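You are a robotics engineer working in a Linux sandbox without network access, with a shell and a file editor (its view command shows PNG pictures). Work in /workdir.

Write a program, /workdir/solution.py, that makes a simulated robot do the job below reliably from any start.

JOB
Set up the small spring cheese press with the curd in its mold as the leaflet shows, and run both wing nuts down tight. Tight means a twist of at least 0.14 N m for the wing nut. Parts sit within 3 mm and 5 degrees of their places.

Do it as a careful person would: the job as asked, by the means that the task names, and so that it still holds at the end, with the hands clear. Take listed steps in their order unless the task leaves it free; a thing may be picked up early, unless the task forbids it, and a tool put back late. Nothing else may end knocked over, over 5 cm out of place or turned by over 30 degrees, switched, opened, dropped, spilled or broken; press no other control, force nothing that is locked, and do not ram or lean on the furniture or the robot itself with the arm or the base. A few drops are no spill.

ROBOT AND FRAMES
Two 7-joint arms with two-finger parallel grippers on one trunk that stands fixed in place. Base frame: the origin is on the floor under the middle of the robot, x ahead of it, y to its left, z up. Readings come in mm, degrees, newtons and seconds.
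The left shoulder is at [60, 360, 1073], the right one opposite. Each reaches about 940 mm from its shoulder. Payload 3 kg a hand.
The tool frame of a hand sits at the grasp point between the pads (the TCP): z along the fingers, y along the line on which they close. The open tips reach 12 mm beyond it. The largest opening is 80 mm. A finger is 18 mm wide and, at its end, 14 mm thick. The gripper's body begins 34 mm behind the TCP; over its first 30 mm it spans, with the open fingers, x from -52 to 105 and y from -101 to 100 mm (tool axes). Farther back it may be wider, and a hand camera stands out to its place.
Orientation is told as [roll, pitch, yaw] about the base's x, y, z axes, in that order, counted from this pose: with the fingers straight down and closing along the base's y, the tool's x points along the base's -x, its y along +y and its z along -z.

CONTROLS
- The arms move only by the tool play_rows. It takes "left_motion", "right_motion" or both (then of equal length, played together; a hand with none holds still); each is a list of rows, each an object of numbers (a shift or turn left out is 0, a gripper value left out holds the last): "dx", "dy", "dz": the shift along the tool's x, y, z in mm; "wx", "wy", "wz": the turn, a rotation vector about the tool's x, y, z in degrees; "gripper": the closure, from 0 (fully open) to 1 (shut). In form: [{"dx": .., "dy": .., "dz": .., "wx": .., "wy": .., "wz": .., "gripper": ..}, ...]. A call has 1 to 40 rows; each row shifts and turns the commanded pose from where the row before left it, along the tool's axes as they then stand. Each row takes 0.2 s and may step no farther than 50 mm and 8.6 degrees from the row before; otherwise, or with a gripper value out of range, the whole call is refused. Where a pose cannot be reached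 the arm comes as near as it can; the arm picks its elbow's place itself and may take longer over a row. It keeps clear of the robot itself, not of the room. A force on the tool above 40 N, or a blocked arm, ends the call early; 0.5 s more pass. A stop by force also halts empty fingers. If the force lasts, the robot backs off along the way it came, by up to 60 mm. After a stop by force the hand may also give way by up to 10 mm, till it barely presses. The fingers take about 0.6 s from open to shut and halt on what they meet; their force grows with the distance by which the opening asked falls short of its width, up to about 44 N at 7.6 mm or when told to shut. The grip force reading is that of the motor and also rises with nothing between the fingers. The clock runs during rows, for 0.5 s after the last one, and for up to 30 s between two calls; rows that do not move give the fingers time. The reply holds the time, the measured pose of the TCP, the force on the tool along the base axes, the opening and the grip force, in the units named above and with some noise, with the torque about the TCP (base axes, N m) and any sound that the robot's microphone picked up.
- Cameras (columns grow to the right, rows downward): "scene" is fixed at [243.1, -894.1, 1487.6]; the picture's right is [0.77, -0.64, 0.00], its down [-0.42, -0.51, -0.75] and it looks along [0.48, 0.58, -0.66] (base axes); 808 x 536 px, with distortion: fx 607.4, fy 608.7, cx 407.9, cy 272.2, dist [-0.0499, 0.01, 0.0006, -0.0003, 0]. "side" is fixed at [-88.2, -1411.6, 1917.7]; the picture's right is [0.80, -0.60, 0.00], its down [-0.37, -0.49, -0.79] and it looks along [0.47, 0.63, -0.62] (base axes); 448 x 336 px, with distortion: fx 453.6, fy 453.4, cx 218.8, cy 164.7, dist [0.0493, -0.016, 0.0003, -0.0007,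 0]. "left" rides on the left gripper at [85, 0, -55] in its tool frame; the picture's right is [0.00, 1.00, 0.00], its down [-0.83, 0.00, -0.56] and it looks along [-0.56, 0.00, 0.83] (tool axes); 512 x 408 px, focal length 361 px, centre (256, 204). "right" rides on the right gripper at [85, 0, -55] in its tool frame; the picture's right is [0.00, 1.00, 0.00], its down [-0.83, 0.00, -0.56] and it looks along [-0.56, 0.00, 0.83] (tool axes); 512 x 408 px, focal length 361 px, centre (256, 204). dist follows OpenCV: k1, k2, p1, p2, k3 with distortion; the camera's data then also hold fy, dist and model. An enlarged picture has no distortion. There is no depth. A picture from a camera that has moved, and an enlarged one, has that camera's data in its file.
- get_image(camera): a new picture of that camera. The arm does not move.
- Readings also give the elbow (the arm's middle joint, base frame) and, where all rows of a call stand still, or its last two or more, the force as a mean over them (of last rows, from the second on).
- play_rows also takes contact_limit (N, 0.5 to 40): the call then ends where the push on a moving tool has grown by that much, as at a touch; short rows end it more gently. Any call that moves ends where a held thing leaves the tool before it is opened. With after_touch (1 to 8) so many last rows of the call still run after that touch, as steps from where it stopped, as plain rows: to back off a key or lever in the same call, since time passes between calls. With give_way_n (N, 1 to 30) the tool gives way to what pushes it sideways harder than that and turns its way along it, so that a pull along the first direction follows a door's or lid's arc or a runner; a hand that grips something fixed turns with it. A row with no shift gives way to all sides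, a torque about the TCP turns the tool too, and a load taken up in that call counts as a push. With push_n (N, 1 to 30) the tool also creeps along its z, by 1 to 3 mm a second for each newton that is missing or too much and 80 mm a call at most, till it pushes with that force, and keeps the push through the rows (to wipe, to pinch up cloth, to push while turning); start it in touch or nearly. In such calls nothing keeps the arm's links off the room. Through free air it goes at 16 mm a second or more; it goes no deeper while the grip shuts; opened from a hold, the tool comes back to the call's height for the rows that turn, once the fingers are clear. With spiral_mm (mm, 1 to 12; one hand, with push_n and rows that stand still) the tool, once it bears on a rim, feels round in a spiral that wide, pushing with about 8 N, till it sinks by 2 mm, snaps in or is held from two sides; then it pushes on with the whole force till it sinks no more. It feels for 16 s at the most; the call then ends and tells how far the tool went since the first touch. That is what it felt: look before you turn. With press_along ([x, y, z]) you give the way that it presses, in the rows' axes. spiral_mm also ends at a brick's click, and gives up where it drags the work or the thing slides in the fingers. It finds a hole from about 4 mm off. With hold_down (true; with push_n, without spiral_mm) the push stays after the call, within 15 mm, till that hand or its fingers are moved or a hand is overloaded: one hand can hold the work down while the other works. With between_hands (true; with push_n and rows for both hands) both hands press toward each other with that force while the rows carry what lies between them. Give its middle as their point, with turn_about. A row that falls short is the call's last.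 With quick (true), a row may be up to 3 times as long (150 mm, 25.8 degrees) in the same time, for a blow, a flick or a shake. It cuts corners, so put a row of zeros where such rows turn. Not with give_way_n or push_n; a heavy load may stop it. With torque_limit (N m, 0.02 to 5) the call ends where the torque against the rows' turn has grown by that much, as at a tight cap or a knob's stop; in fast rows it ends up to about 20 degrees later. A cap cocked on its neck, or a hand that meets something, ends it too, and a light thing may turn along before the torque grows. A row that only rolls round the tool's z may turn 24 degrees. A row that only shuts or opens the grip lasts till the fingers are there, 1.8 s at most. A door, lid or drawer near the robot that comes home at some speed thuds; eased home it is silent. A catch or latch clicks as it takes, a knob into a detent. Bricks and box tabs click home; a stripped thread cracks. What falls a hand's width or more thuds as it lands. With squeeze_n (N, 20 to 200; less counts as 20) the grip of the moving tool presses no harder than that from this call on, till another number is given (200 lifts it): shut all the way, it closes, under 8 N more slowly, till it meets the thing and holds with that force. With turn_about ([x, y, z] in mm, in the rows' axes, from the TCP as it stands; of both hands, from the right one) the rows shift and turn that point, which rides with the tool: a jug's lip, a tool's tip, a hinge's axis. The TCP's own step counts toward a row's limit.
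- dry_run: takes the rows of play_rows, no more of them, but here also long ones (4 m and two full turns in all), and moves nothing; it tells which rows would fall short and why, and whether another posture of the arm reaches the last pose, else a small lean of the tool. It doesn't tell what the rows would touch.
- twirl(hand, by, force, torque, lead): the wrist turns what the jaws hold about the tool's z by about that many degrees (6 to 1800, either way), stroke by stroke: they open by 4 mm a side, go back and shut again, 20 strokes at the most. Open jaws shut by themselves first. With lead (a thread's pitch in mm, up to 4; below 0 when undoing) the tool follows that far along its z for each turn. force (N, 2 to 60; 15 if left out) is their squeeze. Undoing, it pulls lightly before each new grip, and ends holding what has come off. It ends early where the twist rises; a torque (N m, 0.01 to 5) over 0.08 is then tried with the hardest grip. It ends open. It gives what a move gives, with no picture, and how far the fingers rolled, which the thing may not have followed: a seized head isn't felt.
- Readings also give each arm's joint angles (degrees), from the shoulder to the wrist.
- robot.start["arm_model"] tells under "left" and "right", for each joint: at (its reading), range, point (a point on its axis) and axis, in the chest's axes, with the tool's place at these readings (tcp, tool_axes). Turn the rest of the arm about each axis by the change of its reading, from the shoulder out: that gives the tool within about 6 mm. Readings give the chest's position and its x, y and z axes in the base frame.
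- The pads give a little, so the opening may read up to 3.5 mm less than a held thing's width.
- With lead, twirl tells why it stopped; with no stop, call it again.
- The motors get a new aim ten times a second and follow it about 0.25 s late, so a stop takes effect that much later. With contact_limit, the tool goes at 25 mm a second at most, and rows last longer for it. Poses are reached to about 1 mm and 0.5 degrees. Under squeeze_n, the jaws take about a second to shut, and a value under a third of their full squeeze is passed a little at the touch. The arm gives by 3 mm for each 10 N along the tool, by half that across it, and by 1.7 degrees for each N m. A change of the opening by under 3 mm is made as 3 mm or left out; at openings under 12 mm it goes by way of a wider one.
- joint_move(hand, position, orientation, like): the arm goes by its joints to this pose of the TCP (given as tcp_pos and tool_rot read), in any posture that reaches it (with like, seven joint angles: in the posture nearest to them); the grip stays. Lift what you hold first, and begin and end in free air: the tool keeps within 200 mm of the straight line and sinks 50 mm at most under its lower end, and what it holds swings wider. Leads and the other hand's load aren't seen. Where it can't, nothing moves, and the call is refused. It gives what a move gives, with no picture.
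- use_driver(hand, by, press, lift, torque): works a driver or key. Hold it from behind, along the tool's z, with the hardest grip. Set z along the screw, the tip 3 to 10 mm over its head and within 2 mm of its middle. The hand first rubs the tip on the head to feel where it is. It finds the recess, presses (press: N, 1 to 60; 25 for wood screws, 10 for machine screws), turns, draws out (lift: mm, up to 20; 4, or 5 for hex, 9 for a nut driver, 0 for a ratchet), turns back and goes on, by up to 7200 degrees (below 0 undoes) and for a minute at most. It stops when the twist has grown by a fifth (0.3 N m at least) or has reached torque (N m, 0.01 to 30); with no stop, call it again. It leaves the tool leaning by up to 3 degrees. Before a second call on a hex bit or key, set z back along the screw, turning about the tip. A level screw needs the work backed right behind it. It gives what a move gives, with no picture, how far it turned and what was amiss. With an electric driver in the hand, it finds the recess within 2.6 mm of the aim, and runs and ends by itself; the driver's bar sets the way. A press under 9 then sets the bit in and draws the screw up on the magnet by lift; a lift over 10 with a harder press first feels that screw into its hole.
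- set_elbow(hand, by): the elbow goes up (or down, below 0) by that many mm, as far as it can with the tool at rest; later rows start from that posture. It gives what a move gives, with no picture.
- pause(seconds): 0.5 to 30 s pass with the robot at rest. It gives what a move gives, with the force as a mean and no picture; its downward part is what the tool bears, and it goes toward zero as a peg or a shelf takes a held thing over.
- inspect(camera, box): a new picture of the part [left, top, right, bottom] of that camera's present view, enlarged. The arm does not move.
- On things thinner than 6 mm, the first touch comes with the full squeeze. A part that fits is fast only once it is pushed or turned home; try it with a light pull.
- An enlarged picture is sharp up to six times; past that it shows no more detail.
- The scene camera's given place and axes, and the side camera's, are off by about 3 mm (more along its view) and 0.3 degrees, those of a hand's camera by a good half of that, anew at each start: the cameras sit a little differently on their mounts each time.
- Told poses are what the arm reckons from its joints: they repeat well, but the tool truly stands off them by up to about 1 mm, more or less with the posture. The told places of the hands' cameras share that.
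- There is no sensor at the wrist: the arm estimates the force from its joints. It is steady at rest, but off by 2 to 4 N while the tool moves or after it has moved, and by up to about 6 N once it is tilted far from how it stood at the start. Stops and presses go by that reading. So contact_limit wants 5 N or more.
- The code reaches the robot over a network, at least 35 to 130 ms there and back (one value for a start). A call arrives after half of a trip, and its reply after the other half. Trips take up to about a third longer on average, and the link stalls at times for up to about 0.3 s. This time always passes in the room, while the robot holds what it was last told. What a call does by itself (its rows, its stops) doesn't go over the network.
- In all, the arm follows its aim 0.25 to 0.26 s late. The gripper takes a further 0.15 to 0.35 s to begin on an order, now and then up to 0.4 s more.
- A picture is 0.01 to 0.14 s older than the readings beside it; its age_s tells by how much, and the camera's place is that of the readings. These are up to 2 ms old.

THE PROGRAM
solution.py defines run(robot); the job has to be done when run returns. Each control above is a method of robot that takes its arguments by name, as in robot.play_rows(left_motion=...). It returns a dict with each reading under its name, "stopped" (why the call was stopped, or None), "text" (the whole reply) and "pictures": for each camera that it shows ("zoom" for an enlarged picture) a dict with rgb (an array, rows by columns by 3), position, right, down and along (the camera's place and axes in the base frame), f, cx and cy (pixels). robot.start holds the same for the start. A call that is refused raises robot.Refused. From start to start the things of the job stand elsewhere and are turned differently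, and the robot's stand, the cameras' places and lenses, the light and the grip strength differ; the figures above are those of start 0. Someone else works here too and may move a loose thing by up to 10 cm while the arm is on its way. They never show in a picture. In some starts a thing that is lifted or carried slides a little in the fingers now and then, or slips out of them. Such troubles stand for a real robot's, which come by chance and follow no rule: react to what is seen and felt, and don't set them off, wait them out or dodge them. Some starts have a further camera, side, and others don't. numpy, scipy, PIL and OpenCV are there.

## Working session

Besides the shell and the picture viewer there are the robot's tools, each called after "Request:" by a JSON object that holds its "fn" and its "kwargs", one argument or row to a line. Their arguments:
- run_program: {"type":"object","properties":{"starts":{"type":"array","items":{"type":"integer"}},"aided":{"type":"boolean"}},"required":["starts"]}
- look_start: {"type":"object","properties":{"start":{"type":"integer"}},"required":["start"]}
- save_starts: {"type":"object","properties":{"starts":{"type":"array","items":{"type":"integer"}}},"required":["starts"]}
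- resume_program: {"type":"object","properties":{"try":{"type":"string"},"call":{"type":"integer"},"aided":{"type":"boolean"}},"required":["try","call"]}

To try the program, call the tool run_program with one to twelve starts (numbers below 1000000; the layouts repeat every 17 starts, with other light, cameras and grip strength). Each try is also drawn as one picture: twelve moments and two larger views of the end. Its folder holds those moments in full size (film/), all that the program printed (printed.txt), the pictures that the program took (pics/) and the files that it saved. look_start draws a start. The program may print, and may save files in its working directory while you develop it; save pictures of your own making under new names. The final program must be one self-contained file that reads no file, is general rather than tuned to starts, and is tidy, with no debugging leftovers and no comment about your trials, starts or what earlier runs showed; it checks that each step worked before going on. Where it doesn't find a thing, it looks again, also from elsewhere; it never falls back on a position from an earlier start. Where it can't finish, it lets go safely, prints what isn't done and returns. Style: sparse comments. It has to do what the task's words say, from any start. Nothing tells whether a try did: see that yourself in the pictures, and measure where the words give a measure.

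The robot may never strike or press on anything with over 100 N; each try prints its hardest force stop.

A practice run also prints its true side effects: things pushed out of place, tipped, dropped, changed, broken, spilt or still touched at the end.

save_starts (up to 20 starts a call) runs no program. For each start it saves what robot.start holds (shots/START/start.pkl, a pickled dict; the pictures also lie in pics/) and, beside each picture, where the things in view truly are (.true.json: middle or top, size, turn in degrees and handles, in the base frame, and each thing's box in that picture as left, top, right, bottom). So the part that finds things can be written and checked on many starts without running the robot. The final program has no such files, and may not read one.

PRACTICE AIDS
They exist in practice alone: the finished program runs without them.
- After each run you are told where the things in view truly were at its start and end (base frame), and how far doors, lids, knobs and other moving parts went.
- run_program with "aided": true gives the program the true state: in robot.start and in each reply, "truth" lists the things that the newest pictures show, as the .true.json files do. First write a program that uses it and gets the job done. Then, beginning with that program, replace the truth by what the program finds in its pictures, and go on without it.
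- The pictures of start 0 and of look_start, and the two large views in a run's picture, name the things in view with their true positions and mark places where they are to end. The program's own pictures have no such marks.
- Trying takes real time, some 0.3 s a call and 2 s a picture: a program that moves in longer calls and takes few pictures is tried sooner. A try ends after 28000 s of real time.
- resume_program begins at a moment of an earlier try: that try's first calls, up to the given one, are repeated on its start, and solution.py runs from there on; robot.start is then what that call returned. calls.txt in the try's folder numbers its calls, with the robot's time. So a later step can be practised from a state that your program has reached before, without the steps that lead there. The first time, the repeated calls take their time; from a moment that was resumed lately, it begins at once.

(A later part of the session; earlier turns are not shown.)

```bash
cd /workdir && cat src/c_fit.py
```

```text
# ---------------------------------------------------------------- edge fitting

# How much larger or smaller than its shape a thing may look.
SWELL = 0.02


class Sight:
    """What a camera can see; covers are the shapes in its way, each with a pose and a margin."""

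    def __init__(self, camera, f, centre, size, covers):
        self.camera, self.f, self.centre, self.size = camera, f, np.array(centre, float), np.array(size)
        self.eye = camera[:3, 3]
        self.covers = list(covers)

    def shift(self, by):
        self.camera = shifted(self.camera, by)
        self.eye = self.camera[:3, 3]

    def depth(self, points):
        return (points - self.eye) @ self.camera[:3, 2]

    def project(self, points):
        q = (points - self.eye) @ self.camera[:3, :3]
        return self.centre + self.f * q[..., :2] / np.maximum(q[..., 2:], 1.0)

    def inside(self, pixels, border=2):
        return ((pixels >= border) & (pixels <= self.size - 1 - border)).all(-1)

    def on_level(self, pixels, z):
        q = (np.asarray(pixels, float) - self.centre) / self.f
        rays = np.concatenate([q, np.ones_like(q[..., :1])], -1) @ self.camera[:3, :3].T
        return self.eye + rays * (z - self.eye[2]) / rays[..., 2:]

    def covered(self, points, extra=0.0):
        hidden = np.zeros(len(points), bool)
        for shape, T, margin in self.covers:
            back = inverse(T)
            hidden |= shape.hides(apply(back, points), apply(back, self.eye), margin + extra)
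        return hidden

    def sees(self, point):
        return bool(self.inside(self.project(point), 12)) and not self.covered(point[None], 4.0)[0]

    def outline(self, shape, T):
        """Edge points of a shape in the room and in the picture, with their normals there."""
        points, tangents = shape.edges(apply(inverse(T), self.eye))
        points, tangents = apply(T, points), tangents @ T[:3, :3].T
        pixels = self.project(points)
        keep = np.flatnonzero(self.inside(pixels) & ~self.covered(points))
        cells = np.round(pixels[keep] * self.depth(apply(T, shape.middle)) / self.f) @ (1, 1e4)
        keep = keep[np.unique(cells, return_index=True)[1]]
        points, pixels = points[keep], pixels[keep]
        along = unit(self.project(points + 0.1 * tangents[keep]) - pixels)
        return points, pixels, np.c_[-along[:, 1], along[:, 0]]


class View(Sight):
    def __init__(self, rgb, camera, f, centre, covers=()):
        super().__init__(camera, f, centre, rgb.shape[1::-1], covers)
        self.rgb = rgb
        mix = np.float32([[0.35, 0.5, 0.15], [1.6, -1.6, 0], [0.4, 0.4, -0.8]])
        self.tones = np.log(rgb.astype(np.float32) + 14.0) @ mix.T
        self.tones -= np.median(self.tones[::4, ::4].reshape(-1, 3), axis=0)

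    @functools.lru_cache(12)
    def slope(self, level):
        """Colour gradients at a blur of so many half octaves, in units of a just clear edge."""
        blur = 2 ** (level / 2)
        smooth = cv2.GaussianBlur(self.tones, (0, 0), blur)
        gx, gy = (cv2.Sobel(smooth, cv2.CV_32F, dx, 1 - dx, scale=blur / 3.2) for dx in (1, 0))
        usual = np.median(np.sqrt((gx[::4, ::4] ** 2 + gy[::4, ::4] ** 2).sum(-1)))
        clear = np.float32(0.03 + 1.5 * usual)
        return gx / clear, gy / clear


def sample(image, pixels):
    pixels = pixels.astype(np.float32)
    return cv2.remap(image, pixels[..., 0], pixels[..., 1], cv2.INTER_LINEAR, borderMode=cv2.BORDER_REPLICATE)


def nearby_edges(view, pixels, normals, scale, reach):
    """Offsets in mm and strengths of the picture's edges across each model point."""
    steps = np.linspace(-reach, reach, 31)
    line = pixels[:, None] + normals[:, None] * (steps * scale[:, None])[..., None]
    blur = max(max(0.12, reach / 9) * np.median(scale), 1.0)
    gx, gy = (sample(g, line) for g in view.slope(int(round(2 * np.log2(blur)))))
    nx, ny = normals[:, 0, None, None], normals[:, 1, None, None]
    across = np.linalg.norm(gx * nx + gy * ny, axis=-1)
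    along = np.linalg.norm(gy * nx - gx * ny, axis=-1)
    left, mid, right = across[:, :-2], across[:, 1:-1], across[:, 2:]
    peak = (mid >= left) & (mid > right)
    offsets = steps[1:-1] + np.where(peak, (right - left) / (2 * (2 * mid - left - right) + 1e-9), 0) * reach / 15
    power = mid ** 2
    return offsets, peak * power / (power + 1.0 + 6.0 * along[:, 1:-1] ** 2)


class Fit:
    """Draws a shape's edges onto those of the pictures; score runs from 0 to 1.

    loose says how far the pose may shift along and turn about the axes, slack how far off each camera may stand.
    """

    def __init__(self, shape, start, views, loose, slack=0.4, axes=np.eye(3)):
        self.shape, self.pose, self.views, self.axes = shape, start, views, axes
        self.spread = np.r_[loose[:3], np.radians(loose[3:]), SWELL, np.full(2 * len(views), slack if len(views) > 1 else 1e-3)]
        self.moved = np.zeros(len(self.spread))
        self.score = self.gain = 0.0

    def refine(self, *scales):
        for sigma in scales:
            self.step(sigma)
        return self

    def step(self, sigma):
        middle = apply(self.pose, self.shape.middle)
        terms = []
        for i, view in enumerate(self.views):
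            points, pixels, normals = view.outline(self.shape, self.pose)
            if len(points) < 8:
                continue
            scale = view.f / view.depth(points)
            way = np.c_[normals, -((pixels - view.centre) * normals).sum(1) / view.f] @ view.camera[:3, :3].T
            own, spokes = slice(7 + 2 * i, 9 + 2 * i), (pixels - view.project(middle)) / scale[:, None]
            J = np.zeros((len(points), len(self.moved)))
            J[:, :3], J[:, 3:6], J[:, own] = way @ self.axes, np.cross(points - middle, way) @ self.axes, normals
            J[:, 6] = dot(spokes, normals)
            expected = pixels + (self.moved[own] + self.moved[6] * spokes) * scale[:, None]
            terms.append((J, *nearby_edges(view, expected, normals, scale, 3.5 * sigma)))
        if not terms:
            self.score = self.gain = 0.0
            return
        J, offsets, strengths = (np.vstack(t) for t in zip(*terms))
        every = np.arange(len(J))
        step = np.zeros(len(self.moved))

        def votes(width):
            return strengths * np.exp(-0.5 * ((offsets - (J @ step)[:, None]) / width) ** 2)

        for width in np.array([1.3, 1.1, 1.0, 0.9, 0.8, 0.7]) * sigma:
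            vote = votes(width)
            best = vote.argmax(1)
            weight = vote[every, best] / (1.5 * sigma) ** 2
            step = np.linalg.solve((J.T * weight) @ J + np.diag(self.spread ** -2),
                                   J.T @ (weight * offsets[every, best]) - self.moved / self.spread ** 2)
        self.moved += step
        turned = Rotation.from_rotvec(self.axes @ step[3:6]).as_matrix()
        self.pose = shifted(rotated(self.pose, turned, middle), self.axes @ step[:3])
        self.score = float(votes(sigma).max(1).mean())
        self.gain = (self.score - 0.2) * len(J) ** 0.5 - 0.1 * ((self.moved / self.spread) ** 2).sum()


def best_fit(fits, scales, merit=lambda fit: fit.gain):
    """Refines many fits, keeping the better ones from scale to scale."""
    for sigma in scales:
        fits = sorted((fit.refine(sigma) for fit in fits), key=merit, reverse=True)[:max(4, len(fits) // 3)]
    return fits[0]
```

```bash
cd /workdir; for s in 97 100; do echo == $s; grep -n "twirl" runs/050_start$s/calls.txt | cut -d: -f2; tail -1 runs/050_start$s/calls.txt; done; sed -n 800,882p runs/050_start100/calls.txt | tr '\n' ';' | sed 's/ s play_rows/p/g; s/ s dry_run/d/g; s/ s inspect/I/g'; echo; cat dev/run_truth.py; cat dev/run_off.py; cat dev/mk.sh; ls shots/0 shots/0/pics; head -c 900 shots/0/pics/*scene.true.json
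```

```text
== 97
865 1192.9 s twirl
880 1269.9 s twirl
925 1389.4 s twirl
941 1469.1 s twirl
976 1519.3 s play_rows
== 100
851 1260.2 s twirl
866 1331.9 s twirl
910 1456.2 s twirl
924 1534.8 s twirl
956 1576.8 s play_rows
800 1114.8 s set_elbow;801 1115.0I;802 1116.0d;803 1120.8p;804 1121.0I;805 1121.2d;806 1122.6p;807 1122.7I;808 1124.1d;809 1125.5p;810 1125.7I;811 1127.1p;812 1128.4p;813 1129.6p;814 1130.8p;815 1133.5p;816 1135.3p;817 1136.7p;818 1138.1p;819 1138.3I;820 1139.2d;821 1147.5p;822 1148.7 s set_elbow;823 1148.8I;824 1150.2p;825 1151.5p;826 1152.7p;827 1154.1p;828 1159.8p;829 1161.4p;830 1162.7p;831 1163.9p;832 1165.2p;833 1165.4d;834 1166.7p;835 1166.8I;836 1167.0d;837 1168.6p;838 1169.8 s set_elbow;839 1170.0I;840 1172.3d;841 1174.2p;842 1174.3I;843 1174.5d;844 1176.1p;845 1176.2I;846 1178.6d;847 1185.8p;848 1187.1p;849 1188.3p;850 1190.8p;851 1260.2 s twirl;852 1261.4p;853 1262.7p;854 1263.2d;855 1265.5p;856 1265.6I;857 1265.8d;858 1267.4p;859 1267.6I;860 1269.6d;861 1275.5p;862 1276.7p;863 1277.9p;864 1279.2p;865 1281.6p;866 1331.9 s twirl;867 1333.1p;868 1334.3p;869 1335.6d;870 1338.2p;871 1338.4I;872 1338.5d;873 1340.4p;874 1340.5I;875 1341.5d;876 1343.3p;877 1343.5I;878 1343.6d;879 1345.3p;880 1345.4I;881 1347.5d;882 1349.3p;
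def truth(w,tag):
    r=w.arms[0].robot.get_image(camera='scene'); t=r.get('truth')
    t=t['things'] if isinstance(t,dict) else t
    if not t: return
    by={}
    for x in t: by.setdefault(x['name'],[]).append(x)
    if 'spring press base' not in by: log('  TRUTH',tag,'no base',list(by)); return
    b=by['spring press base'][0]; c=np.array(b['centre'][:2])
    log('  TRUTH',tag,'base',c,b['yaw'],' '.join('%s(%d,%d)'%(n.split()[-1][:4],*(np.array(by[n][0]['centre'][:2])-c)) for n in ('whey dish','cheese mold','drained curd','maple follower','walnut pusher','oak crossbar') if n in by and length(np.array(by[n][0]['centre'][:2])-c)<20))
_cp=checkpoint
def checkpoint(w,name):
    try: truth(w,name)
    except Exception: log(traceback.format_exc())
    _cp(w,name)
@hook(Assembler,'run_down')
def _(old,w,*a):
    r=old(w,*a)
    try: truth(w,'run_down')
    except Exception: pass
    return r
def run(robot):
    flow(Assembler(robot))
def measure(w,tag):
    try:
        for k in ('mold',):
            off=w.off_centre(w.scene.all(k)[0]); log('  MEASURE',tag,k,(w.scene.base.pose[:3,:3].T@off)[:2])
    except Trouble as e: log('  MEASURE',tag,'failed',e)
_cp=checkpoint
def checkpoint(w,name):
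    if name in ('centre','pusher','bar','washer1','nut1','tight0','tight1'): measure(w,name)
    _cp(w,name)
def run(robot):
    flow(Assembler(robot))
# usage: sh dev/mk.sh [extra files...] ; stdin is appended
cat /workdir/src/[a-y]_*.py /workdir/dev/tail.py "$@" - > /workdir/solution.py; python3 -m py_compile /workdir/solution.py
shots/0:
pics
start.pkl

shots/0/pics:
000_left.json
000_left.png
000_left.true.json
000_right.json
000_right.png
000_right.true.json
000_scene.json
000_scene.png
000_scene.true.json
000_side.json
000_side.png
000_side.true.json
{"time_s": 0.0, "things": [{"name": "spring press base", "centre": [811.0, -206.0, 825.0], "size": [200.0, 124.0, 160.0], "yaw": -97.0, "tilt": 0, "foot_top_z": [745.0, 904.0], "box": [354, 164, 466, 296]}, {"name": "whey dish", "centre": [860.0, 161.0, 768.0], "size": [96.0, 96.0, 22.0], "yaw": 178.0, "tilt": 0, "foot_top_z": [757.0, 779.0], "box": [300, 144, 343, 174]}, {"name": "cheese mold", "centre": [747.0, 54.0, 787.0], "size": [59.0, 58.0, 60.0], "yaw": 94.0, "tilt": 0, "foot_top_z": [757.0, 817.0], "box": [287, 170, 319, 210]}, {"name": "drained curd", "centre": [839.0, -385.0, 778.0], "size": [50.0, 50.0, 42.0], "yaw": -90.0, "tilt": 0, "foot_top_z": [757.0, 799.0], "box": [471, 266, 502, 301]}, {"name": "maple follower", "centre": [926.0, -537.0, 761.0], "size": [51.0, 50.0, 32.0], "yaw": 36.0, "tilt": 0, "foot_top_z": [745.0, 777.0], "box": [570, 307, 602, 333]}, {"name": "wa
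```

```bash
cd /workdir && cat dev/tail.py | cut -c1-200
```

```text
# ---- development harness
import time,pickle,os,traceback
np.set_printoptions(precision=2,suppress=True,linewidth=200)
LOG=open('log.txt','w'); T0=time.time(); NOW=[0]; LAST=[None]; COUNT=[0]
def log(*a): print('%5.0f'%NOW[0],*a,file=LOG,flush=True)
def ps(T): return '%s y%.0f l%.1f'%(np.round(T[:3,3],1),bearing(T[:3,0]),lean(T))
def ts(T): return '%s y%.0f s%.1f'%(np.round(T[:3,3],1),wrap(twist(T)),slant(T))
def say(a,tag=''):
    r=a.reply; g=lambda k:r[a.side+'_'+k]
    extra=[l[:260] for l in r['text'].split('\n') if not l.startswith(('time','left','right','chest','truth'))]
    log('   ',tag,a.side[0],ts(a.tool),'err',np.round(a.tool[:3,3]-a.aim[:3,3],1),'F',g('wrist_force'),'M',g('moment')[2],'w',g('grip_width'),g('gripper_force'),'q',[int(v) for v in g('joint angles')]
def packv(v):
    cov=[(next((k for k,s in SHAPES.items() if s is sh),None) or float(2*np.abs(sh.corners[:,1]).min()),T,m) for sh,T,m in v.covers]
    return dict(png=cv2.imencode('.png',v.rgb)[1],camera=v.camera,f=v.f,centre=v.centre,covers=cov)
def dump(tag,**k):
    COUNT[0]+=1; os.makedirs('d',exist_ok=True)
    k['views']=[packv(v) for v in k['views']]
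    pickle.dump(k,open('d/%03d_%s.pkl'%(COUNT[0],tag.replace(' ','')),'wb')); return COUNT[0]
def hook(cls,name):
    def deco(f):
        old=getattr(cls,name) if not isinstance(cls,dict) else cls[name]
        new=lambda *a,**k:f(old,*a,**k)
        if isinstance(cls,dict): cls[name]=new
        else: setattr(cls,name,new)
    return deco
@hook(Arm,'read')
def _(old,a,reply):
    old(a,reply); a.reply=reply; a.force=np.array(reply[a.side+'_wrist_force']); NOW[0]=reply['time']
    if reply['stopped'] or 'strokes' in reply: say(a,'STOP')
    for l in reply['text'].split('\n'):
        if 'sound' in l or 'heard' in l: log('SOUND',l[:150])
@hook(Arm,'raise_elbow')
def _(old,a):
    t=NOW[0]; q=a.reply[a.side+'_joint angles']; old(a)
    if NOW[0]!=t: log('    elbow raised from',[int(v) for v in q],'to',[int(v) for v in a.reply[a.side+'_joint angles']])
@hook(Arm,'calibrate')
def _(old,a,views):
    s=old(a,views); log('calibrated',a.side,a.mount,'%.2f'%s,'offset',a.offset); return s
@hook(Arm,'reaches')
def _(old,a,goals):
    ok=old(a,goals)
    if not ok: log('    no reach',a.side,[ts(g) for g in goals])
    return ok
@hook(globals(),'identify')
def _(old,kind,starts,views,coarsest=3.0,**k):
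    LAST[0]=T,s=old(kind,starts,views,coarsest,**k)
    if coarsest<3: log('  seatfit #%d'%dump('seat_'+kind,kind=kind,before=starts[0],pose=T,score=s,views=views),kind,'%.2f'%s,ps(T))
    return LAST[0]
@hook(Looker,'recognise')
def _(old,w,thing,views,*a,**k):
    before=thing.pose
    try: return old(w,thing,views,*a,**k)
    finally:
        T,s=LAST[0]; n=dump('rec_'+thing.kind,kind=thing.kind,before=before,pose=T,score=s,views=views,things=[(t.kind,t.pose) for t in w.scene.things],table=w.scene.table)
        log('  recognise #%d'%n,thing.kind,'%.2f'%s,ps(T),'mid',np.round(apply(T,thing.shape.middle),1),'moved',np.round(apply(T,thing.shape.middle)-apply(before,thing.shape.middle),1))
@hook(Looker,'look_round')
def _(old,w):
    old(w); log('table %.1f'%w.scene.table,'real %.0f'%(time.time()-T0))
    for t in w.scene.things: log('  have',t.kind,np.round(t.middle),'l%.0f y%.0f'%(lean(t.pose),bearing(t.pose[:3,0])))
    return True
@hook(Looker,'search')
def _(old,w,kind,near=None):
    log('SEARCH',kind,near); return old(w,kind,near)
BF=[None]
@hook(globals(),'best_fit')
def _(old,*a,**k):
    BF[0]=old(*a,**k); return BF[0]
@hook(Handler,'feel')
def _(old,w,arm):
    before=arm.load; BF[0]=None
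    try: return old(w,arm)
    finally:
      if BF[0]:
        fit=BF[0]; new=arm.load; mid=fit.shape.middle
        n=dump('feel_'+arm.held.kind,kind=arm.held.kind,before=arm.tool@before,pose=arm.tool@np.diag([1,arm.squash,1,1])@new,tool=arm.tool,score=fit.score,views=fit.views)
        log('  feel #%d'%n,arm.held.kind,'%.2f'%fit.score,'shift',apply(new,mid)-apply(before,mid),'turn',rotvec(new[:3,:3]@before[:3,:3].T).round(1),'w',arm.width,arm.squeeze)
@hook(Handler,'find_guide')
def _(old,w,arm,guide,axes):
    BF[0]=None
    try: return old(w,arm,guide,axes)
    finally:
        if BF[0]:
            fit=BF[0]; n=dump('guide_'+guide.kind,kind=guide.kind,before=guide.pose,pose=fit.pose,score=fit.score,views=fit.views)
            log('  guide #%d'%n,guide.kind,'%.2f'%fit.score,ps(fit.pose),'moved',(fit.pose-guide.pose)[:3,3],'HELD' if arm.held else '')
@hook(Handler,'close_on')
def _(old,w,thing,grasp):
    r=old(w,thing,grasp)
    if thing.kind=='curd': log('  CURD',r,grasp.arm.width,grasp.arm.squeeze)
    return r
@hook(Handler,'confirm')
def _(old,w,thing,views):
    b=thing.middle; old(w,thing,views); dump('conf_'+thing.kind,kind=thing.kind,before=thing.pose,pose=thing.pose,score=0,views=views); log('  confirm moved',thing.middle-b)
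@hook(Planner,'onward_from')
def _(old,p,grasps):
    t=time.time(); g,r=old(p,grasps)
    log('  plan',p.thing.kind,'n%d'%len(grasps),'none' if not g else '%s grasp %.1f %s open %.0f -> %s %.1f %s fall %.1f lean %.0f'%(g.arm.side,g.cost,ts(g.tool),g.opening,'final' if r.final else 'sta
    return g,r
@hook(Arm,'grip')
def _(old,a,width,**k):
    r=old(a,width,**k)
    if width<79: say(a,'grip %.1f'%width)
    return r
@hook(Arm,'lower')
def _(old,a,level,*b,**k):
    r=old(a,level,*b,**k); log('    lowered',r,'%.1f over the level'%(a.tool[2,3]-level),'F',a.force); return r
@hook(Handler,'recover')
def _(old,w,trouble,search):
    log('TROUBLE',trouble); return old(w,trouble,search)
@hook(Assembler,'check_seat')
def _(old,w,thing,rod,arm=None):
    try: return old(w,thing,rod,arm)
    finally: log('  seated',thing.placed,thing.kind,(thing.pose-w.seat(thing.kind,rod))[:3,3],'lean %.1f'%lean(thing.pose))
def checkpoint(w,name):
    w.arms[0].read(w.arms[0].robot.pause(seconds=0.5))
    sc=dict(w.scene.__dict__,reserved=[],things=[{k:v for k,v in t.__dict__.items() if k!='shape'} for t in w.scene.things])
    arms=[{k:v for k,v in a.__dict__.items() if k not in('robot','held')}|{'held':w.scene.things.index(a.held) if a.held else None} for a in w.arms]
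    pickle.dump((sc,arms),open('cp_%s.pkl'%name,'wb')); log('CHECKPOINT',name,'time',NOW[0],'real %.0f'%(time.time()-T0))
@hook(Scene,'follow_boards')
def _(old,sc,mosaic):
    b=[(t,t.pose) for t in sc.things if t.kind in BOARDS]; t0=time.time(); old(sc,mosaic)
    log('  BOARDS',[(t.pose-T)[:2,3] for t,T in b],'%.1fs'%(time.time()-t0))
def restore(robot,path):
    sc,arms=pickle.load(open(path,'rb'))
    w=Assembler.__new__(Assembler); w.scene=Scene.__new__(Scene); w.scene.__dict__=sc
    things=[]
    for d in sc['things']:
        t=Thing(d['kind'],d['pose']); t.__dict__.update(d); things.append(t)
    w.scene.things=things; w.arms=[]
    for d in arms:
        a=Arm.__new__(Arm); a.__dict__=d; a.robot=robot; a.mirror=1 if a.side=='left' else -1; a.roll=a.posture(a.tool)[2]; a.held=None if d['held'] is None else things[d['held']]; w.arms.append(a)
    return w
@hook(Planner,'shove')
def _(old,p):
    t=time.time(); r=old(p); log('  SHOVE',p.thing.kind,r and (r[0].side,ts(r[1]),ts(r[2])),'%.1fs'%(time.time()-t)); return r
@hook(globals(),'best_haul')
def _(old,scene,arms,doubt):
    t=time.time(); p=old(scene,arms,doubt); log('  haul from cost %.1f'%site_costs(scene,arms,scene.base.pose[None])[0],p is not None and (ps(p[0]),ps(p[-1]),'%.1f'%site_costs(scene,arms,p[-1:])[0]),'

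STEPS=[('look',lambda w:w.look_round()),('base',lambda w:w.bring_base())]+[(k,lambda w,k=k:w.install(k)) for k in ('dish','mold','curd','follower','pusher','bar')]
STEPS.insert(6,('centre',lambda w:w.centre_mold()))
STEPS+=[(k+str(r),lambda w,k=k,r=r:w.install(k,r)) for k in ('cup','spring','washer','nut') for r in (0,1)]+[('tight%d'%r,lambda w,r=r:w.tighten(r)) for r in (0,1)]
def flow(w,after=None,upto=None):
    names=[n for n,_ in STEPS]
    try:
        for n,f in STEPS[names.index(after)+1 if after else 0:names.index(upto)+1 if upto else None]:
            log('==',n); f(w); checkpoint(w,n)
    except Exception: log(traceback.format_exc()); print(traceback.format_exc()[-300:])
    w.withdraw(); import resource; print('real %.0f sim %.0f cpu %.0f rss %d'%(time.time()-T0,NOW[0],time.process_time(),resource.getrusage(0).ru_maxrss//1024))
@hook(Assembler,'follow_press')
def _(old,w):
    g=old(w); log('  PRESS turned %.1f'%g); return g
Handler.deadline=3000
@hook(Arm,'play')
def _(old,a,rows,**k):
    T=a.tool; r=old(a,rows,**k)
    if 'push_n' in k or 'torque_limit' in k or list(rows[0])==['wz']: log('    TURN %.0f sank %.1f'%((twist(T)-twist(a.tool)+90)%360-90,T[2,3]-a.tool[2,3]),'M',a.reply[a.side+'_moment'][2],'F',a.force
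    return r
@hook(Arm,'follow')
def _(old,a,poses,**k):
    r=old(a,poses,**k)
    if r and not k and (length(a.tool[:3,3]-a.aim[:3,3])>4 or apart(a.tool,a.aim)>3): say(a,'SHORT %.1f deg'%apart(a.tool,a.aim))
    return r
@hook(Arm,'play')
def _(old,a,rows,**k):
    T=a.tool; r=old(a,rows,**k)
    if 'spiral_mm' in k: say(a,'SPIRAL %s'%np.round((a.tool-T)[:3,3],1))
    return r
@hook(Assembler,'off_centre')
def _(old,w,thing):
    BF[0]=None; r=None
    try:
        r=old(w,thing); return r
    finally:
        if BF[0]: log('  OFF #%d'%dump('off_'+thing.kind,kind=thing.kind,before=thing.pose,pose=BF[0].pose,score=BF[0].score,views=BF[0].views),r,'%.2f'%BF[0].score)
```

```bash
cd /workdir && cat dev/nutexp.py | cut -c1-220; echo ------; cat dev/nutpad.py | cut -c1-200 | head -40; echo ------; for s in 90 91 92; do sed -n '/== tight0/,$p' runs/049_start$s/log.txt | grep -v "elbow raised" | sed "s/ q \[[^]]*\]//" | grep "STOP\|TURN\|PRESS\|==" | cut -c1-330; done
```

```text
def run(robot):
    w=Assembler(robot); w.look_round(); w.scene.reserved=[w.scene.base]
    rng=np.random.default_rng(int(abs(w.scene.base.pose[0,3]*100)))
    res=open('res.txt','w')
    def lying(p): yield 5, lambda load: p.rests(load,90)
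    Planner.stages=lying
    def restage():
        def step(doubt):
            if not w.carrier(): w.pick_up(nut(),lambda:None,doubt)
            w.set_down(w.carrier(),w.line_up(w.carrier(),None,doubt)); return True
        w.persist(step)
    def nut(): return min(w.scene.all('nut'),key=lambda t:(lean(t.pose)<45)*1000+abs(t.middle[1]+250))
    def choose(n,z,a,depth=5):
        terrain=w.scene.terrain([n]); best=None
        for arm in w.arms:
            for spin in (90,270):
                for sign in (-1,1):
                    T=squared_up(n)@pose(R=turn(UP,spin))@pose((0,0,z))@pose(R=tool_axes(0,sign*a))@pose([0,0,-depth])
                    if slant(T)>60 or abs(T[2,1])>0.2: continue
                    lift=max(-terrain.headroom(arm,T[None],[38,52])[0],0); c=arm.strain(T[None])[0]+apart(T,arm.tool)/100
                    if lift<4.5 and np.isfinite(c) and (best is None or c<best[0]): best=c,arm,raised(T,lift),lift
        return best
    w.deadline=1e9
    try:
      restage()
      while NOW[0]<1750:
        try:
            n=nut()
            z=rng.choice([8,12,12,16]); a=rng.choice([80,68,58]); sq=rng.choice([20,200]); up=rng.choice([0,0,1.2])
            b=abs(lean(n.pose)-90)<6 and choose(n,z,a)
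            if not b: restage(); continue
            _,arm,tool,lift=b
            w.travel(arm,raised(tool,45)); arm.grip(52); arm.settle(raised(tool,18)); arm.touch_down(tool[2,3])
            if up: arm.follow([arm.aim,raised(arm.aim,3),raised(arm.aim,up),raised(arm.aim,up)])
            base=arm.aim; f=arm.force; p=apply(inverse(arm.tool)@n.pose,[0,0,12]); before=n.middle
            arm.grip(0,squeeze_n=int(sq)); w0=arm.width; out='squirt'
            if w0>33:
                arm.held,arm.load,arm.held_width,arm.source,arm.squash,arm.misses=n,inverse(arm.tool)@n.pose,arm.width,tool,1.0,0
                try:
                    arm.move(raised(arm.aim,22)); w.feel(arm); out='held %s'%np.round(apply(arm.load,[0,0,12])-p,1)
                    arm.lower(base[2,3]+0.5); n.pose=arm.tool@arm.load
                except Trouble as e: out='slip' if arm.width<33 else 'odd'
                arm.held=None
            arm.grip(50); arm.move(raised(arm.aim,30)); arm.grip(80)
            print('z',z,'a',a,'sq',sq,'up',up,'px %.1f pz %.1f'%(p[0],p[2]),'F %.1f'%f[2],'w',w0,out,file=res,flush=True)
            w.recognise(n,w.examine(n,arm,arm.aim[:3,:3]))
        except Trouble as e:
            try: w.recover(e,True)
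            except Trouble: pass
    except Exception: log(traceback.format_exc())
    Planner.stages=lying
    for arm in w.arms: arm.held=None
_print=print
def print(*a,**k):
    if 'file' in k: _print(*a,**k)
------
import glob,re,sys,pickle,numpy as np
rows=[]
for path in sorted(sum((glob.glob('runs/%s*/log.txt'%r) for r in sys.argv[1:]),[])):
    L=open(path).read().split('\n'); fresh=False
    for i,l in enumerate(L):
        if 'grip 0.0' in l: fresh=True
        m=re.search(r'feel #(\d+) nut .* w (\S+) ',l)
        if m and fresh:
            fresh=False
            try: d=pickle.load(open(glob.glob(path[:-7]+'d/%03d_*'%int(m[1]))[0],'rb'))
            except Exception as e: continue
            T=np.linalg.inv(d['tool'])@d['pose']; w=float(m[2])
            if w>30:
                p=T[:3,:3]@[0,0,12]+T[:3,3]; a=T[:3,2]
                rows.append((w,p[0],p[2],np.degrees(np.arctan2(a[0],-a[2]))))
for r in sorted(set((round(a,1),round(b*2)/2,round(c*2)/2,round(d/5)*5) for a,b,c,d in rows)): print('w%.1f x%.1f z%.1f a%d'%r,end=' | ')
------
 1638 == tight0
 1725     STOP r [ 617.2 -174.6  916.9] y-120 s1.1 err [-1.4 -0.3 -6.9] F [-1.5, -1.3, 0.2] M -0.05 w 57.6 0.1 ['stops so far: 1, the hardest at 40 N', 'fingers rolled: 1160.0', 'strokes: 7']
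 1813     STOP r [ 615.7 -173.2  909.8] y96 s0.8 err [-0.2 -0.1 -6.4] F [0.5, 1.5, 2.9] M 0.09 w 15.8 18.2 ['stops so far: 1, the hardest at 40 N', 'fingers rolled: 560.0', 'strokes: 5', 'stopped: the grip shut on nothing']
 1823   PRESS turned -0.1
 1846     STOP r [ 615.3 -173.2  914.3] y78 s0.3 err [ 0.6 -0.8 -0.4] F [1.0, 0.5, 1.7] M 0.34 w 21.6 8.3 ['stops so far: 1, the hardest at 40 N', 'stopped in row 17 (right hand): the torque grew by the amount asked; the commanded pose is now the measured one']
 1846     TURN 30 sank 0.3 M 0.34 F [1.  0.5 1.7] w 21.6 8.3 stopped in row 17 (right hand): the torque grew by the amount asked; the commanded pose is
 1846     TURN 4 sank -0.1 M 0.44 F [2.2 2.5 1. ] w 22.0 9.5 None
 1848     TURN -19 sank -0.3 M 0.03 F [0.5 0.  2.9] w 22.7 0.0 None
 1857   PRESS turned -2.7
 1859 == tight1
 1945     STOP r [ 765.4 -190.9  917.2] y-68 s0.2 err [ 0.8 -1.6 -4.8] F [0.2, 1.4, 1.8] M -0.02 w 57.6 0.0 ['stops so far: 1, the hardest at 40 N', 'fingers rolled: 1030.0', 'strokes: 7']
 2027     STOP r [ 765.5 -191.   912.1] y20 s0.4 err [ 0.2 -0.2 -5.9] F [-1.0, 1.2, 1.4] M 0.09 w 15.8 18.0 ['stops so far: 1, the hardest at 40 N', 'fingers rolled: 671.0', 'strokes: 5', 'stopped: the grip shut on nothing']
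 2037   PRESS turned 0.5
 2067     STOP r [ 765.5 -190.9  915. ] y6 s0.1 err [-0.8  0.2 -0.3] F [-1.0, -0.6, 0.7] M 0.29 w 20.9 6.7 ['stops so far: 1, the hardest at 40 N', 'stopped in row 14 (right hand): the torque grew by the amount asked; the commanded pose is now the measured one']
 2067     TURN 26 sank 0.0 M 0.29 F [-1.  -0.6  0.7] w 20.9 6.7 stopped in row 14 (right hand): the torque grew by the amount asked; the commanded pose is
 2068     TURN 4 sank 0.0 M 0.0 F [-1.6 -0.2  1.2] w 23.8 0.1 None
 2069     TURN -20 sank 0.4 M -0.05 F [-0.7  0.7  0.2] w 23.8 0.1 None
 2076   PRESS turned -0.1
 1370 == tight0
 1460     STOP r [ 626.  -159.9  917.2] y-113 s1.1 err [-1.9  0.8 -6.5] F [0.7, -0.7, 0.5] M 0.21 w 57.7 0.1 ['fingers rolled: 1160.0', 'strokes: 7']
 1553     STOP r [ 625.7 -159.   911.4] y30 s0.4 err [-0.1  1.  -4.7] F [0.4, -0.9, 2.1] M 0.27 w 15.2 26.9 ['fingers rolled: 558.0', 'strokes: 6', 'stopped: the grip shut on nothing']
 1561   PRESS turned 0.6
 1584     TURN 36 sank 0.0 M 0.26 F [ 2.1 -0.1  0.7] w 23.3 0.6 None
 1585     TURN -20 sank -0.4 M 0.17 F [0.4 0.3 1.7] w 22.9 0.2 None
 1593   PRESS turned 0.1
 1614     TURN 36 sank 0.3 M 0.36 F [ 0.8 -2.1  1.6] w 23.3 1.1 None
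 1615     TURN -20 sank -0.4 M 0.25 F [1.1 0.2 0.5] w 22.9 0.1 None
 1623   PRESS turned -0.1
 1642     TURN 36 sank 0.3 M 0.29 F [ 1.8 -1.5  2. ] w 24.1 0.0 None
 1643     TURN -20 sank 0.2 M 0.25 F [ 1.4 -0.7  0.5] w 24.1 0.1 None
 1650   PRESS turned 0.1
 1671     TURN 36 sank 0.0 M 0.25 F [1.1 0.  0.4] w 20.4 0.1 None
 1673     TURN -20 sank 0.1 M 0.25 F [2.2 0.7 1.4] w 22.6 0.0 None
 1680   PRESS turned -0.1
 1700     STOP r [ 623.7 -158.   914.7] y82 s0.1 err [0.2 1.  0.4] F [0.7, 0.0, 1.9] M 0.19 w 23.7 0.0 ['stopped in row 16 (right hand): the torque grew by the amount asked; the commanded pose is now the measured one']
 1700     TURN 28 sank -0.1 M 0.19 F [0.7 0.  1.9] w 23.7 0.0 stopped in row 16 (right hand): the torque grew by the amount asked; the commanded pose is
 1701     TURN 4 sank -0.2 M 0.22 F [-0.1 -0.5  1.8] w 23.7 0.1 None
 1702     TURN -20 sank 0.3 M 0.24 F [0.8 0.2 1.6] w 23.7 0.1 None
 1710   PRESS turned -10.3
 1712 == tight1
 1796     STOP r [ 764.6 -212.6  915.9] y-106 s0.6 err [-0.8 -2.9 -4.3] F [0.3, -0.4, 2.7] M 0.34 w 57.7 0.1 ['fingers rolled: 1130.0', 'strokes: 7']
 1876     STOP r [ 764.1 -213.1  911.8] y81 s0.4 err [-1.4 -0.  -3.1] F [2.2, 0.0, 0.8] M 0.37 w 15.9 16.2 ['fingers rolled: 569.0', 'strokes: 5', 'stopped: the grip shut on nothing']
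 1885   PRESS turned -0.9
 1906     STOP r [ 764.  -212.3  913.9] y62 s0.1 err [ 0.4  0.8 -0.3] F [0.8, -0.7, 2.1] M 0.4 w 21.1 6.0 ['stopped in row 16 (right hand): the torque grew by the amount asked; the commanded pose is now the measured one']
 1906     TURN 30 sank 0.2 M 0.4 F [ 0.8 -0.7  2.1] w 21.1 6.0 stopped in row 16 (right hand): the torque grew by the amount asked; the commanded pose is
 1907     TURN 3 sank 0.0 M 0.7 F [ 2.  -0.6  0.8] w 21.8 8.7 None
 1909     TURN -19 sank -0.3 M 0.14 F [1.7 0.  1.7] w 22.9 0.1 None
 1917   PRESS turned -1.1
 1279 == tight0
 1362     STOP r [638.3 -39.8 918.8] y-100 s0.3 err [-0.1  0.8 -3.4] F [0.9, -0.8, 0.4] M 0.07 w 57.8 0.0 ['fingers rolled: 1080.0', 'strokes: 7']
 1440     STOP r [639.  -39.5 912.3] y38 s0.3 err [ 0.2  0.8 -4.7] F [1.3, -1.1, 1.0] M 0.11 w 16.0 17.4 ['fingers rolled: 620.0', 'strokes: 5', 'stopped: the grip shut on nothing']
 1447   PRESS turned -1.4
 1466     STOP r [640.3 -38.1 915.4] y23 s0.0 err [-0.6 -0.  -0. ] F [1.8, -1.2, 1.1] M 0.39 w 18.0 16.7 ['stopped in row 15 (right hand): the torque grew by the amount asked; the commanded pose is now the measured one']
 1466     TURN 26 sank -0.2 M 0.39 F [ 1.8 -1.2  1.1] w 18.0 16.7 stopped in row 15 (right hand): the torque grew by the amount asked; the commanded pose is
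 1467     TURN 4 sank 0.1 M -0.06 F [ 0.7 -0.7  0.7] w 23.5 0.1 None
 1468     TURN -20 sank -0.1 M 0.07 F [0.9 0.4 1.3] w 23.5 0.0 None
 1476   PRESS turned -1.9
 1477 == tight1
 1563     STOP r [ 735.2 -156.2  917.7] y-94 s0.7 err [-0.4 -0.5 -3.1] F [1.1, -0.6, 1.8] M 0.0 w 57.8 0.1 ['fingers rolled: 1130.0', 'strokes: 7']
 1642     STOP r [ 735.7 -157.4  911.8] y94 s0.3 err [-0.2  0.4 -5.4] F [1.6, 0.4, 0.9] M 0.03 w 15.6 17.5 ['fingers rolled: 569.0', 'strokes: 5', 'stopped: the grip shut on nothing']
 1650   PRESS turned 0.3
 1670     STOP r [ 735.  -155.7  916. ] y75 s0.1 err [-0.4  0.4  0.3] F [-0.5, -0.9, -0.3] M 0.19 w 21.8 9.5 ['stopped in row 15 (right hand): the torque grew by the amount asked; the commanded pose is now the measured one']
 1670     TURN 28 sank 0.0 M 0.19 F [-0.5 -0.9 -0.3] w 21.8 9.5 stopped in row 15 (right hand): the torque grew by the amount asked; the commanded pose is
 1670     TURN 4 sank 0.0 M 0.25 F [-2.4  0.9  2.3] w 21.4 10.4 None
 1672     TURN -19 sank -0.2 M -0.05 F [ 1.4 -1.3  1.5] w 23.1 0.0 None
 1679   PRESS turned -3.7
```

```bash
cd /workdir && cat src/d_arm.py
```

```text
# ---------------------------------------------------------------- the arms

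PLUMB_TILT = 34.2
CAMERA = pose([85, 0, -55], turn([0, 1, 0], -PLUMB_TILT) @ turn(UP, 90))
TIP, FULLY_OPEN = 12.0, 80.0
UPPER_ARM, FOREARM, FOREARM_BEND, WRIST_BACK, WRIST_SIDE = 326.6, 392.8, 12.1, 207.0, 88.0
EASY_JOINTS = [0, 0, 0, 120, 0, 60, 0]

PALM = Shape([Block([(-21, -34), (21, -34), (31, -60), (31, -106), (-31, -106), (-31, -60)], -101, 101, axis=1),
              Block.box((-53, -20), (-30, 30), (-80, -44.5)),
              Block([(20, -52), (94.5, -48.5), (106, -65), (106, -100), (20, -100)], -15, 15, axis=1),
              Block.box((-46, 46), (-92, 92), (-148, -106)),
              Tube(0, 52, -200, -106)])


class Trouble(Exception):
    """A step did not work out."""


class Stuck(Exception):
    """There is no point in trying any more."""


@functools.lru_cache(None)
def fingers(width):
    solids = []
    for side in (-1, 1):
        def y(out):
            return side * (width / 2 + out)
        solids.append(Block([(y(0), -6.5), (y(0), TIP), (y(14.5), TIP), (y(14.5), -6.5)], -9, 9, axis=0))
        solids.append(Block([(y(8), -6.5), (y(15.5), -6.5), (y(23), -34), (y(8), -34)], -10.5, 10.5, axis=0))
    return Shape(solids)


def finger_marks(width):
    """The edges of the pads that the hand's own camera sees."""
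    seam, back, front, rear = 9.5, 14.2, 9.0, -6.3
    lines = [((seam, rear + 1), (seam, front - 1.5)), ((back, rear + 1), (back, front - 1.5)),
             ((2, front), (back - 1, front)), ((1, rear), (seam, rear)), ((back, rear), (back + 1.6, rear))]
    return Shape([Block.box((-9, 9), (-1, 1), (-1, 1))], step=0.7,
                 lines=[[(9, side * (width / 2 + y), z) for y, z in line] for side in (-1, 1) for line in lines])


def twist(T):
    return bearing(align(T[:3, 2], -UP) @ T[:3, 1]) - 90


def slant(T):
    return 180 - lean(T)


def row(A, B):
    step = inverse(A) @ B
    return dict(zip(('dx', 'dy', 'dz', 'wx', 'wy', 'wz'), map(float, np.r_[step[:3, 3], rotvec(step[:3, :3])])))


class Arm:
    """tool is where the hand is and aim where it was sent; a held thing has the pose load in the tool's frame.

    source is the tool pose in which it was taken, sighted the one for which its seat has been measured,
    and misses tells how often it has failed to go in with this grip.
    """

    def __init__(self, robot, side):
        self.robot, self.side = robot, side
        model = robot.start['arm_model'][side]
        self.shoulder = np.array(robot.start['chest position']) + model['point'][0]
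        self.mirror = 1 if side == 'left' else -1
        self.mid_roll = self.mirror * np.mean(model['range'][6])
        self.lens = robot.get_image(camera=side)['pictures'][side]
        self.mount, self.offset = np.zeros(3), np.zeros(3)
        self.held = self.load = self.held_width = self.squash = self.source = self.sighted = self.misses = None
        self.read(robot.start)
        self.aim = self.tool

    def read(self, reply):
        def value(name):
            return np.array(reply[f'{self.side}_{name}'], float)
        turned = Rotation.from_euler('xyz', value('tool_rot'), degrees=True).as_matrix()
        self.tool = pose(value('tcp_pos') + self.offset, turned @ tool_axes(0))
        self.elbow, self.width, self.squeeze = value('elbow'), float(value('grip_width')), float(value('gripper_force'))
        self.swivel, self.roll = value('joint angles')[0], self.mirror * value('joint angles')[6] - self.mid_roll
        self.stopped, self.time = reply['stopped'], reply['time']

    def call(self, control, **arguments):
        try:
            self.read(getattr(self.robot, control)(**arguments))
        except self.robot.Refused as refusal:
            self.aim = self.tool
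            raise Trouble(str(refusal))

    def posture(self, tools):
        """Wrist point, forearm direction and roll of the last joint, with the elbow up."""
        x, y, z, tcp = np.moveaxis(tools[..., :3, :], -1, 0)
        forearm = unit(tcp - self.shoulder) - 0.6 * UP
        for _ in range(5):
            out = unit(forearm - dot(forearm, z)[..., None] * z)
            wrist = tcp - WRIST_BACK * z - WRIST_SIDE * out
            line = wrist - self.shoulder
            span = np.linalg.norm(line, axis=-1, keepdims=True)
            cosine = (span ** 2 + FOREARM ** 2 - UPPER_ARM ** 2) / (2 * span * FOREARM)
            rise = np.arcsin(line[..., 2:] / span) - np.arccos(np.minimum(cosine, 1)) - np.radians(FOREARM_BEND)
            forearm = unit(line * (1 - UP)) * np.cos(rise) + UP * np.sin(rise)
        return wrist, forearm, wrap(np.degrees(np.arctan2(-dot(out, y), -dot(out, x))) - self.mid_roll)

    def strain(self, tools):
        """0 for an easy pose, more near the limits of the arm, infinite beyond them."""
        wrist, forearm, roll = self.posture(tools)
        z = tools[..., :3, 2]
        outward = unit((wrist - self.shoulder) * (1 - UP))
        facing = dot(unit(tools[..., :3, 3] - WRIST_BACK * z - wrist), unit(outward - dot(outward, z)[..., None] * z))
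        room = np.array([(UPPER_ARM + FOREARM - 5 - np.linalg.norm(wrist - self.shoulder, axis=-1)) / 35,
                         (150 - np.abs(roll)) / 30, (between(forearm, z) - 10) / 12, (facing - 0.3) / 0.3])
        return np.where(room.min(0) < 0, np.inf, 2 * (np.maximum(1 - room, 0) ** 2).sum(0))

    def links(self, tools):
        """The middles of balls that cover the wrist and the forearm."""
        wrist, forearm, _ = self.posture(tools)
        across = unit(np.cross(forearm, tools[..., :3, 2]))
        return np.stack([wrist - back * forearm + side * across for back in (0, 70, 140) for side in (-65, 0, 65)], -2)

    def glide(self, A, B, stride, swing=7.5):
        """Poses along a straight line, turning the way round that the wrist allows."""
        spin = wrap(twist(B) - twist(A))
        bearings = [bearing(T[:3, 3] - self.shoulder) for T in (A, B)]
        first, last = self.posture(np.array([A, B]))[2]
        if apart(A, self.tool) < 30:
            first = self.roll + wrap(first - self.roll)
        allowed = last - first + wrap(bearings[1] - bearings[0])
        if abs(spin) > 20:
            spin += 360 * round((allowed - spin) / 360)
        leans = [rotvec(align(-UP, T[:3, 2])) for T in (A, B)]
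        turned = np.hypot(spin, length(leans[1] - leans[0])) * 1.08
        count = int(max(length(B[:3, 3] - A[:3, 3]) / stride, turned / swing)) + 1
        return [pose(A[:3, 3] + t * (B[:3, 3] - A[:3, 3]),
                     Rotation.from_rotvec(leans[0] + t * (leans[1] - leans[0]), degrees=True).as_matrix()
                     @ tool_axes(twist(A) + t * spin)) for t in np.r_[(np.arange(count) + 0.5) / count, 1]]

    def track(self, goals, stride, swing=7.5):
        poses = [self.aim]
        for goal in goals:
            poses += self.glide(poses[-1], goal, stride, swing)
        return poses

    def reaches(self, goals):
        poses = self.track(goals, 250, 45)
        poses = [poses[i] for i in np.unique(np.linspace(0, len(poses) - 1, 41).round().astype(int))]
        rows = [row(A, B) for A, B in zip(poses, poses[1:])]
        try:
            return 'every row is in reach' in self.robot.dry_run(**{f'{self.side}_motion': rows})['text']
        except self.robot.Refused:
            return False

    def play(self, rows, **options):
        """Plays rows and tells whether all of them ran."""
        for first in range(0, len(rows), 40):
            self.call('play_rows', **{f'{self.side}_motion': rows[first:first + 40]}, **options)
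            if self.stopped:
                break
        if self.stopped or 'push_n' in options:
            self.aim = self.tool
        return not self.stopped

    def follow(self, poses, **options):
        self.aim = poses[-1]
        return self.play([row(A, B) for A, B in zip(poses, poses[1:])], **options)

    def move(self, *goals):
        """Goes through free air."""
        stride = 25 if self.held else 45
        for way in (goals, goals[-1:]):
            poses = self.track(way, stride)
            if not self.follow(poses + poses[-1:]):
                raise Trouble(self.stopped)
            miss = max(length(self.tool[:3, 3] - self.aim[:3, 3]) / 4, apart(self.tool, self.aim) / 3)
            if miss < 1:
                return
            self.aim = self.tool
            if miss > 4:
                break
        raise Trouble('the hand fell short of its aim')

    def settle(self, goal):
        """Goes to a pose and trims away what the hand stands off it."""
        self.move(goal)
        for _ in range(2):
            if length((goal - self.tool)[:2, 3]) > 0.4 or apart(goal, self.tool) > 0.45:
                aim = goal @ inverse(self.tool) @ self.aim
                self.follow([self.aim, raised(aim, 3), aim, aim])

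    def lower(self, level, slow_over=4.0, limit=7):
        """Sinks to a height, slowly at the end, and tells whether nothing was in the way."""
        depth = self.tool[2, 3] - level
        slow = np.clip(depth, 0, slow_over)
        depths = np.r_[np.arange(0, depth - slow, 4), np.arange(depth - slow, depth, 1.5), depth, depth]
        start, above = self.aim, self.aim[2, 3] - self.tool[2, 3]
        free = self.follow(list(raised(start, -depths)), contact_limit=limit)
        if not free:
            self.aim = raised(start, self.tool[2, 3] + above - start[2, 3])
        return free and self.tool[2, 3] < level + 2

    def touch_down(self, level):
        """Feels for a floor at about that height, and stays on it without pressing."""
        self.lower(level - 2, 8)
        if not self.stopped:
            aim = raised(self.aim, self.tool[2, 3] - level + 2)
            self.follow([self.aim, raised(aim, 2), aim, aim])

    def rest(self, seconds):
        self.call('pause', seconds=seconds)
        if length((self.aim - self.tool)[:3, 3]) > 2.5 or apart(self.aim, self.tool) > 2:
            self.aim = self.tool

    def raise_elbow(self):
        plane = unit(np.cross(self.posture(self.tool)[0] - self.shoulder, UP))
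        if abs((self.elbow - self.shoulder) @ plane) > 45:
            self.call('set_elbow', hand=self.side, by=250)
            self.aim = self.tool

    def untangle(self, position):
        """Rises as far as it can and goes by the joints to an easy posture, when rows lead nowhere."""
        self.follow(self.track([raised(self.aim, max(position[2] - self.aim[2, 3], 0))], 25))
        if self.tool[2, 3] > position[2] - 70:
            self.call('joint_move', hand=self.side, position=list(position), orientation=[0, 0, 0], like=EASY_JOINTS)
        self.aim = self.tool

    def grip(self, width, **options):
        return self.play([{'gripper': float(np.clip(1 - width / FULLY_OPEN, 0, 1))}], **options)

    def calibrate(self, views):
        """Finds how the camera sits on its mount from where it sees the fingers."""
        views = [View(v.rgb, CAMERA, v.f, v.centre) for v in views]
        marks = finger_marks(self.width)
        starts = [pose(CAMERA[:3, :3] @ p) for p in itertools.product((-3, 0, 3), (-3, 0, 3), range(-12, 13, 3))]
        for scales in ((1.0, 0.6, 0.4, 0.25), (0.25, 0.2, 0.2)):
            found = best_fit([Fit(marks, T, views, (4, 4, 4, 0.01, 0.01, 0.01), 0.01) for T in starts], scales)
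            starts = [found.pose]
        self.mount = -found.pose[:3, 3]
        return found.score

    def sight(self, tool, covers=(), past_load=True):
        own = [(fingers(round(self.width)), tool, 0.9)]
        if self.held and past_load:
            own.append((self.held.shape, tool @ self.load, 1.5))
        return Sight(tool @ shifted(CAMERA, self.mount), self.lens['f'], (self.lens['cx'], self.lens['cy']),
                     self.lens['rgb'].shape[1::-1], own + list(covers))

    def view(self, point=None, radius=0.0, covers=(), past_load=True):
        """A picture of the hand camera, enlarged round a point if one is given."""
        if point is None:
            shot = self.robot.get_image(camera=self.side)['pictures'][self.side]
        else:
            sight = self.sight(self.tool)
            half = sight.size / 2 * np.clip(radius * sight.f / max(sight.depth(point), 20) / (sight.size[1] / 2), 1 / 6, 1)
            middle = np.clip(sight.project(point), half, sight.size - half)
            box = [int(round(v)) for v in np.r_[middle - half, middle + half]]
            shot = self.robot.inspect(camera=self.side, box=box)['pictures']['zoom']
        axes = Rotation.from_matrix(np.c_[shot['right'], shot['down'], shot['along']]).as_matrix()
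        told, self.tool = self.tool, pose(shot['position'], axes) @ inverse(CAMERA)
        # The readings stand a little off the camera's place; keep them in step with it.
        drift = 0.3 * np.clip((self.tool - told)[:3, 3], -1, 1)
        self.offset, self.aim = self.offset + drift, shifted(self.aim, drift)
        sight = self.sight(self.tool, covers, past_load)
        return View(shot['rgb'], sight.camera, shot['f'], (shot['cx'] - 0.5, shot['cy'] - 0.5), sight.covers)
```

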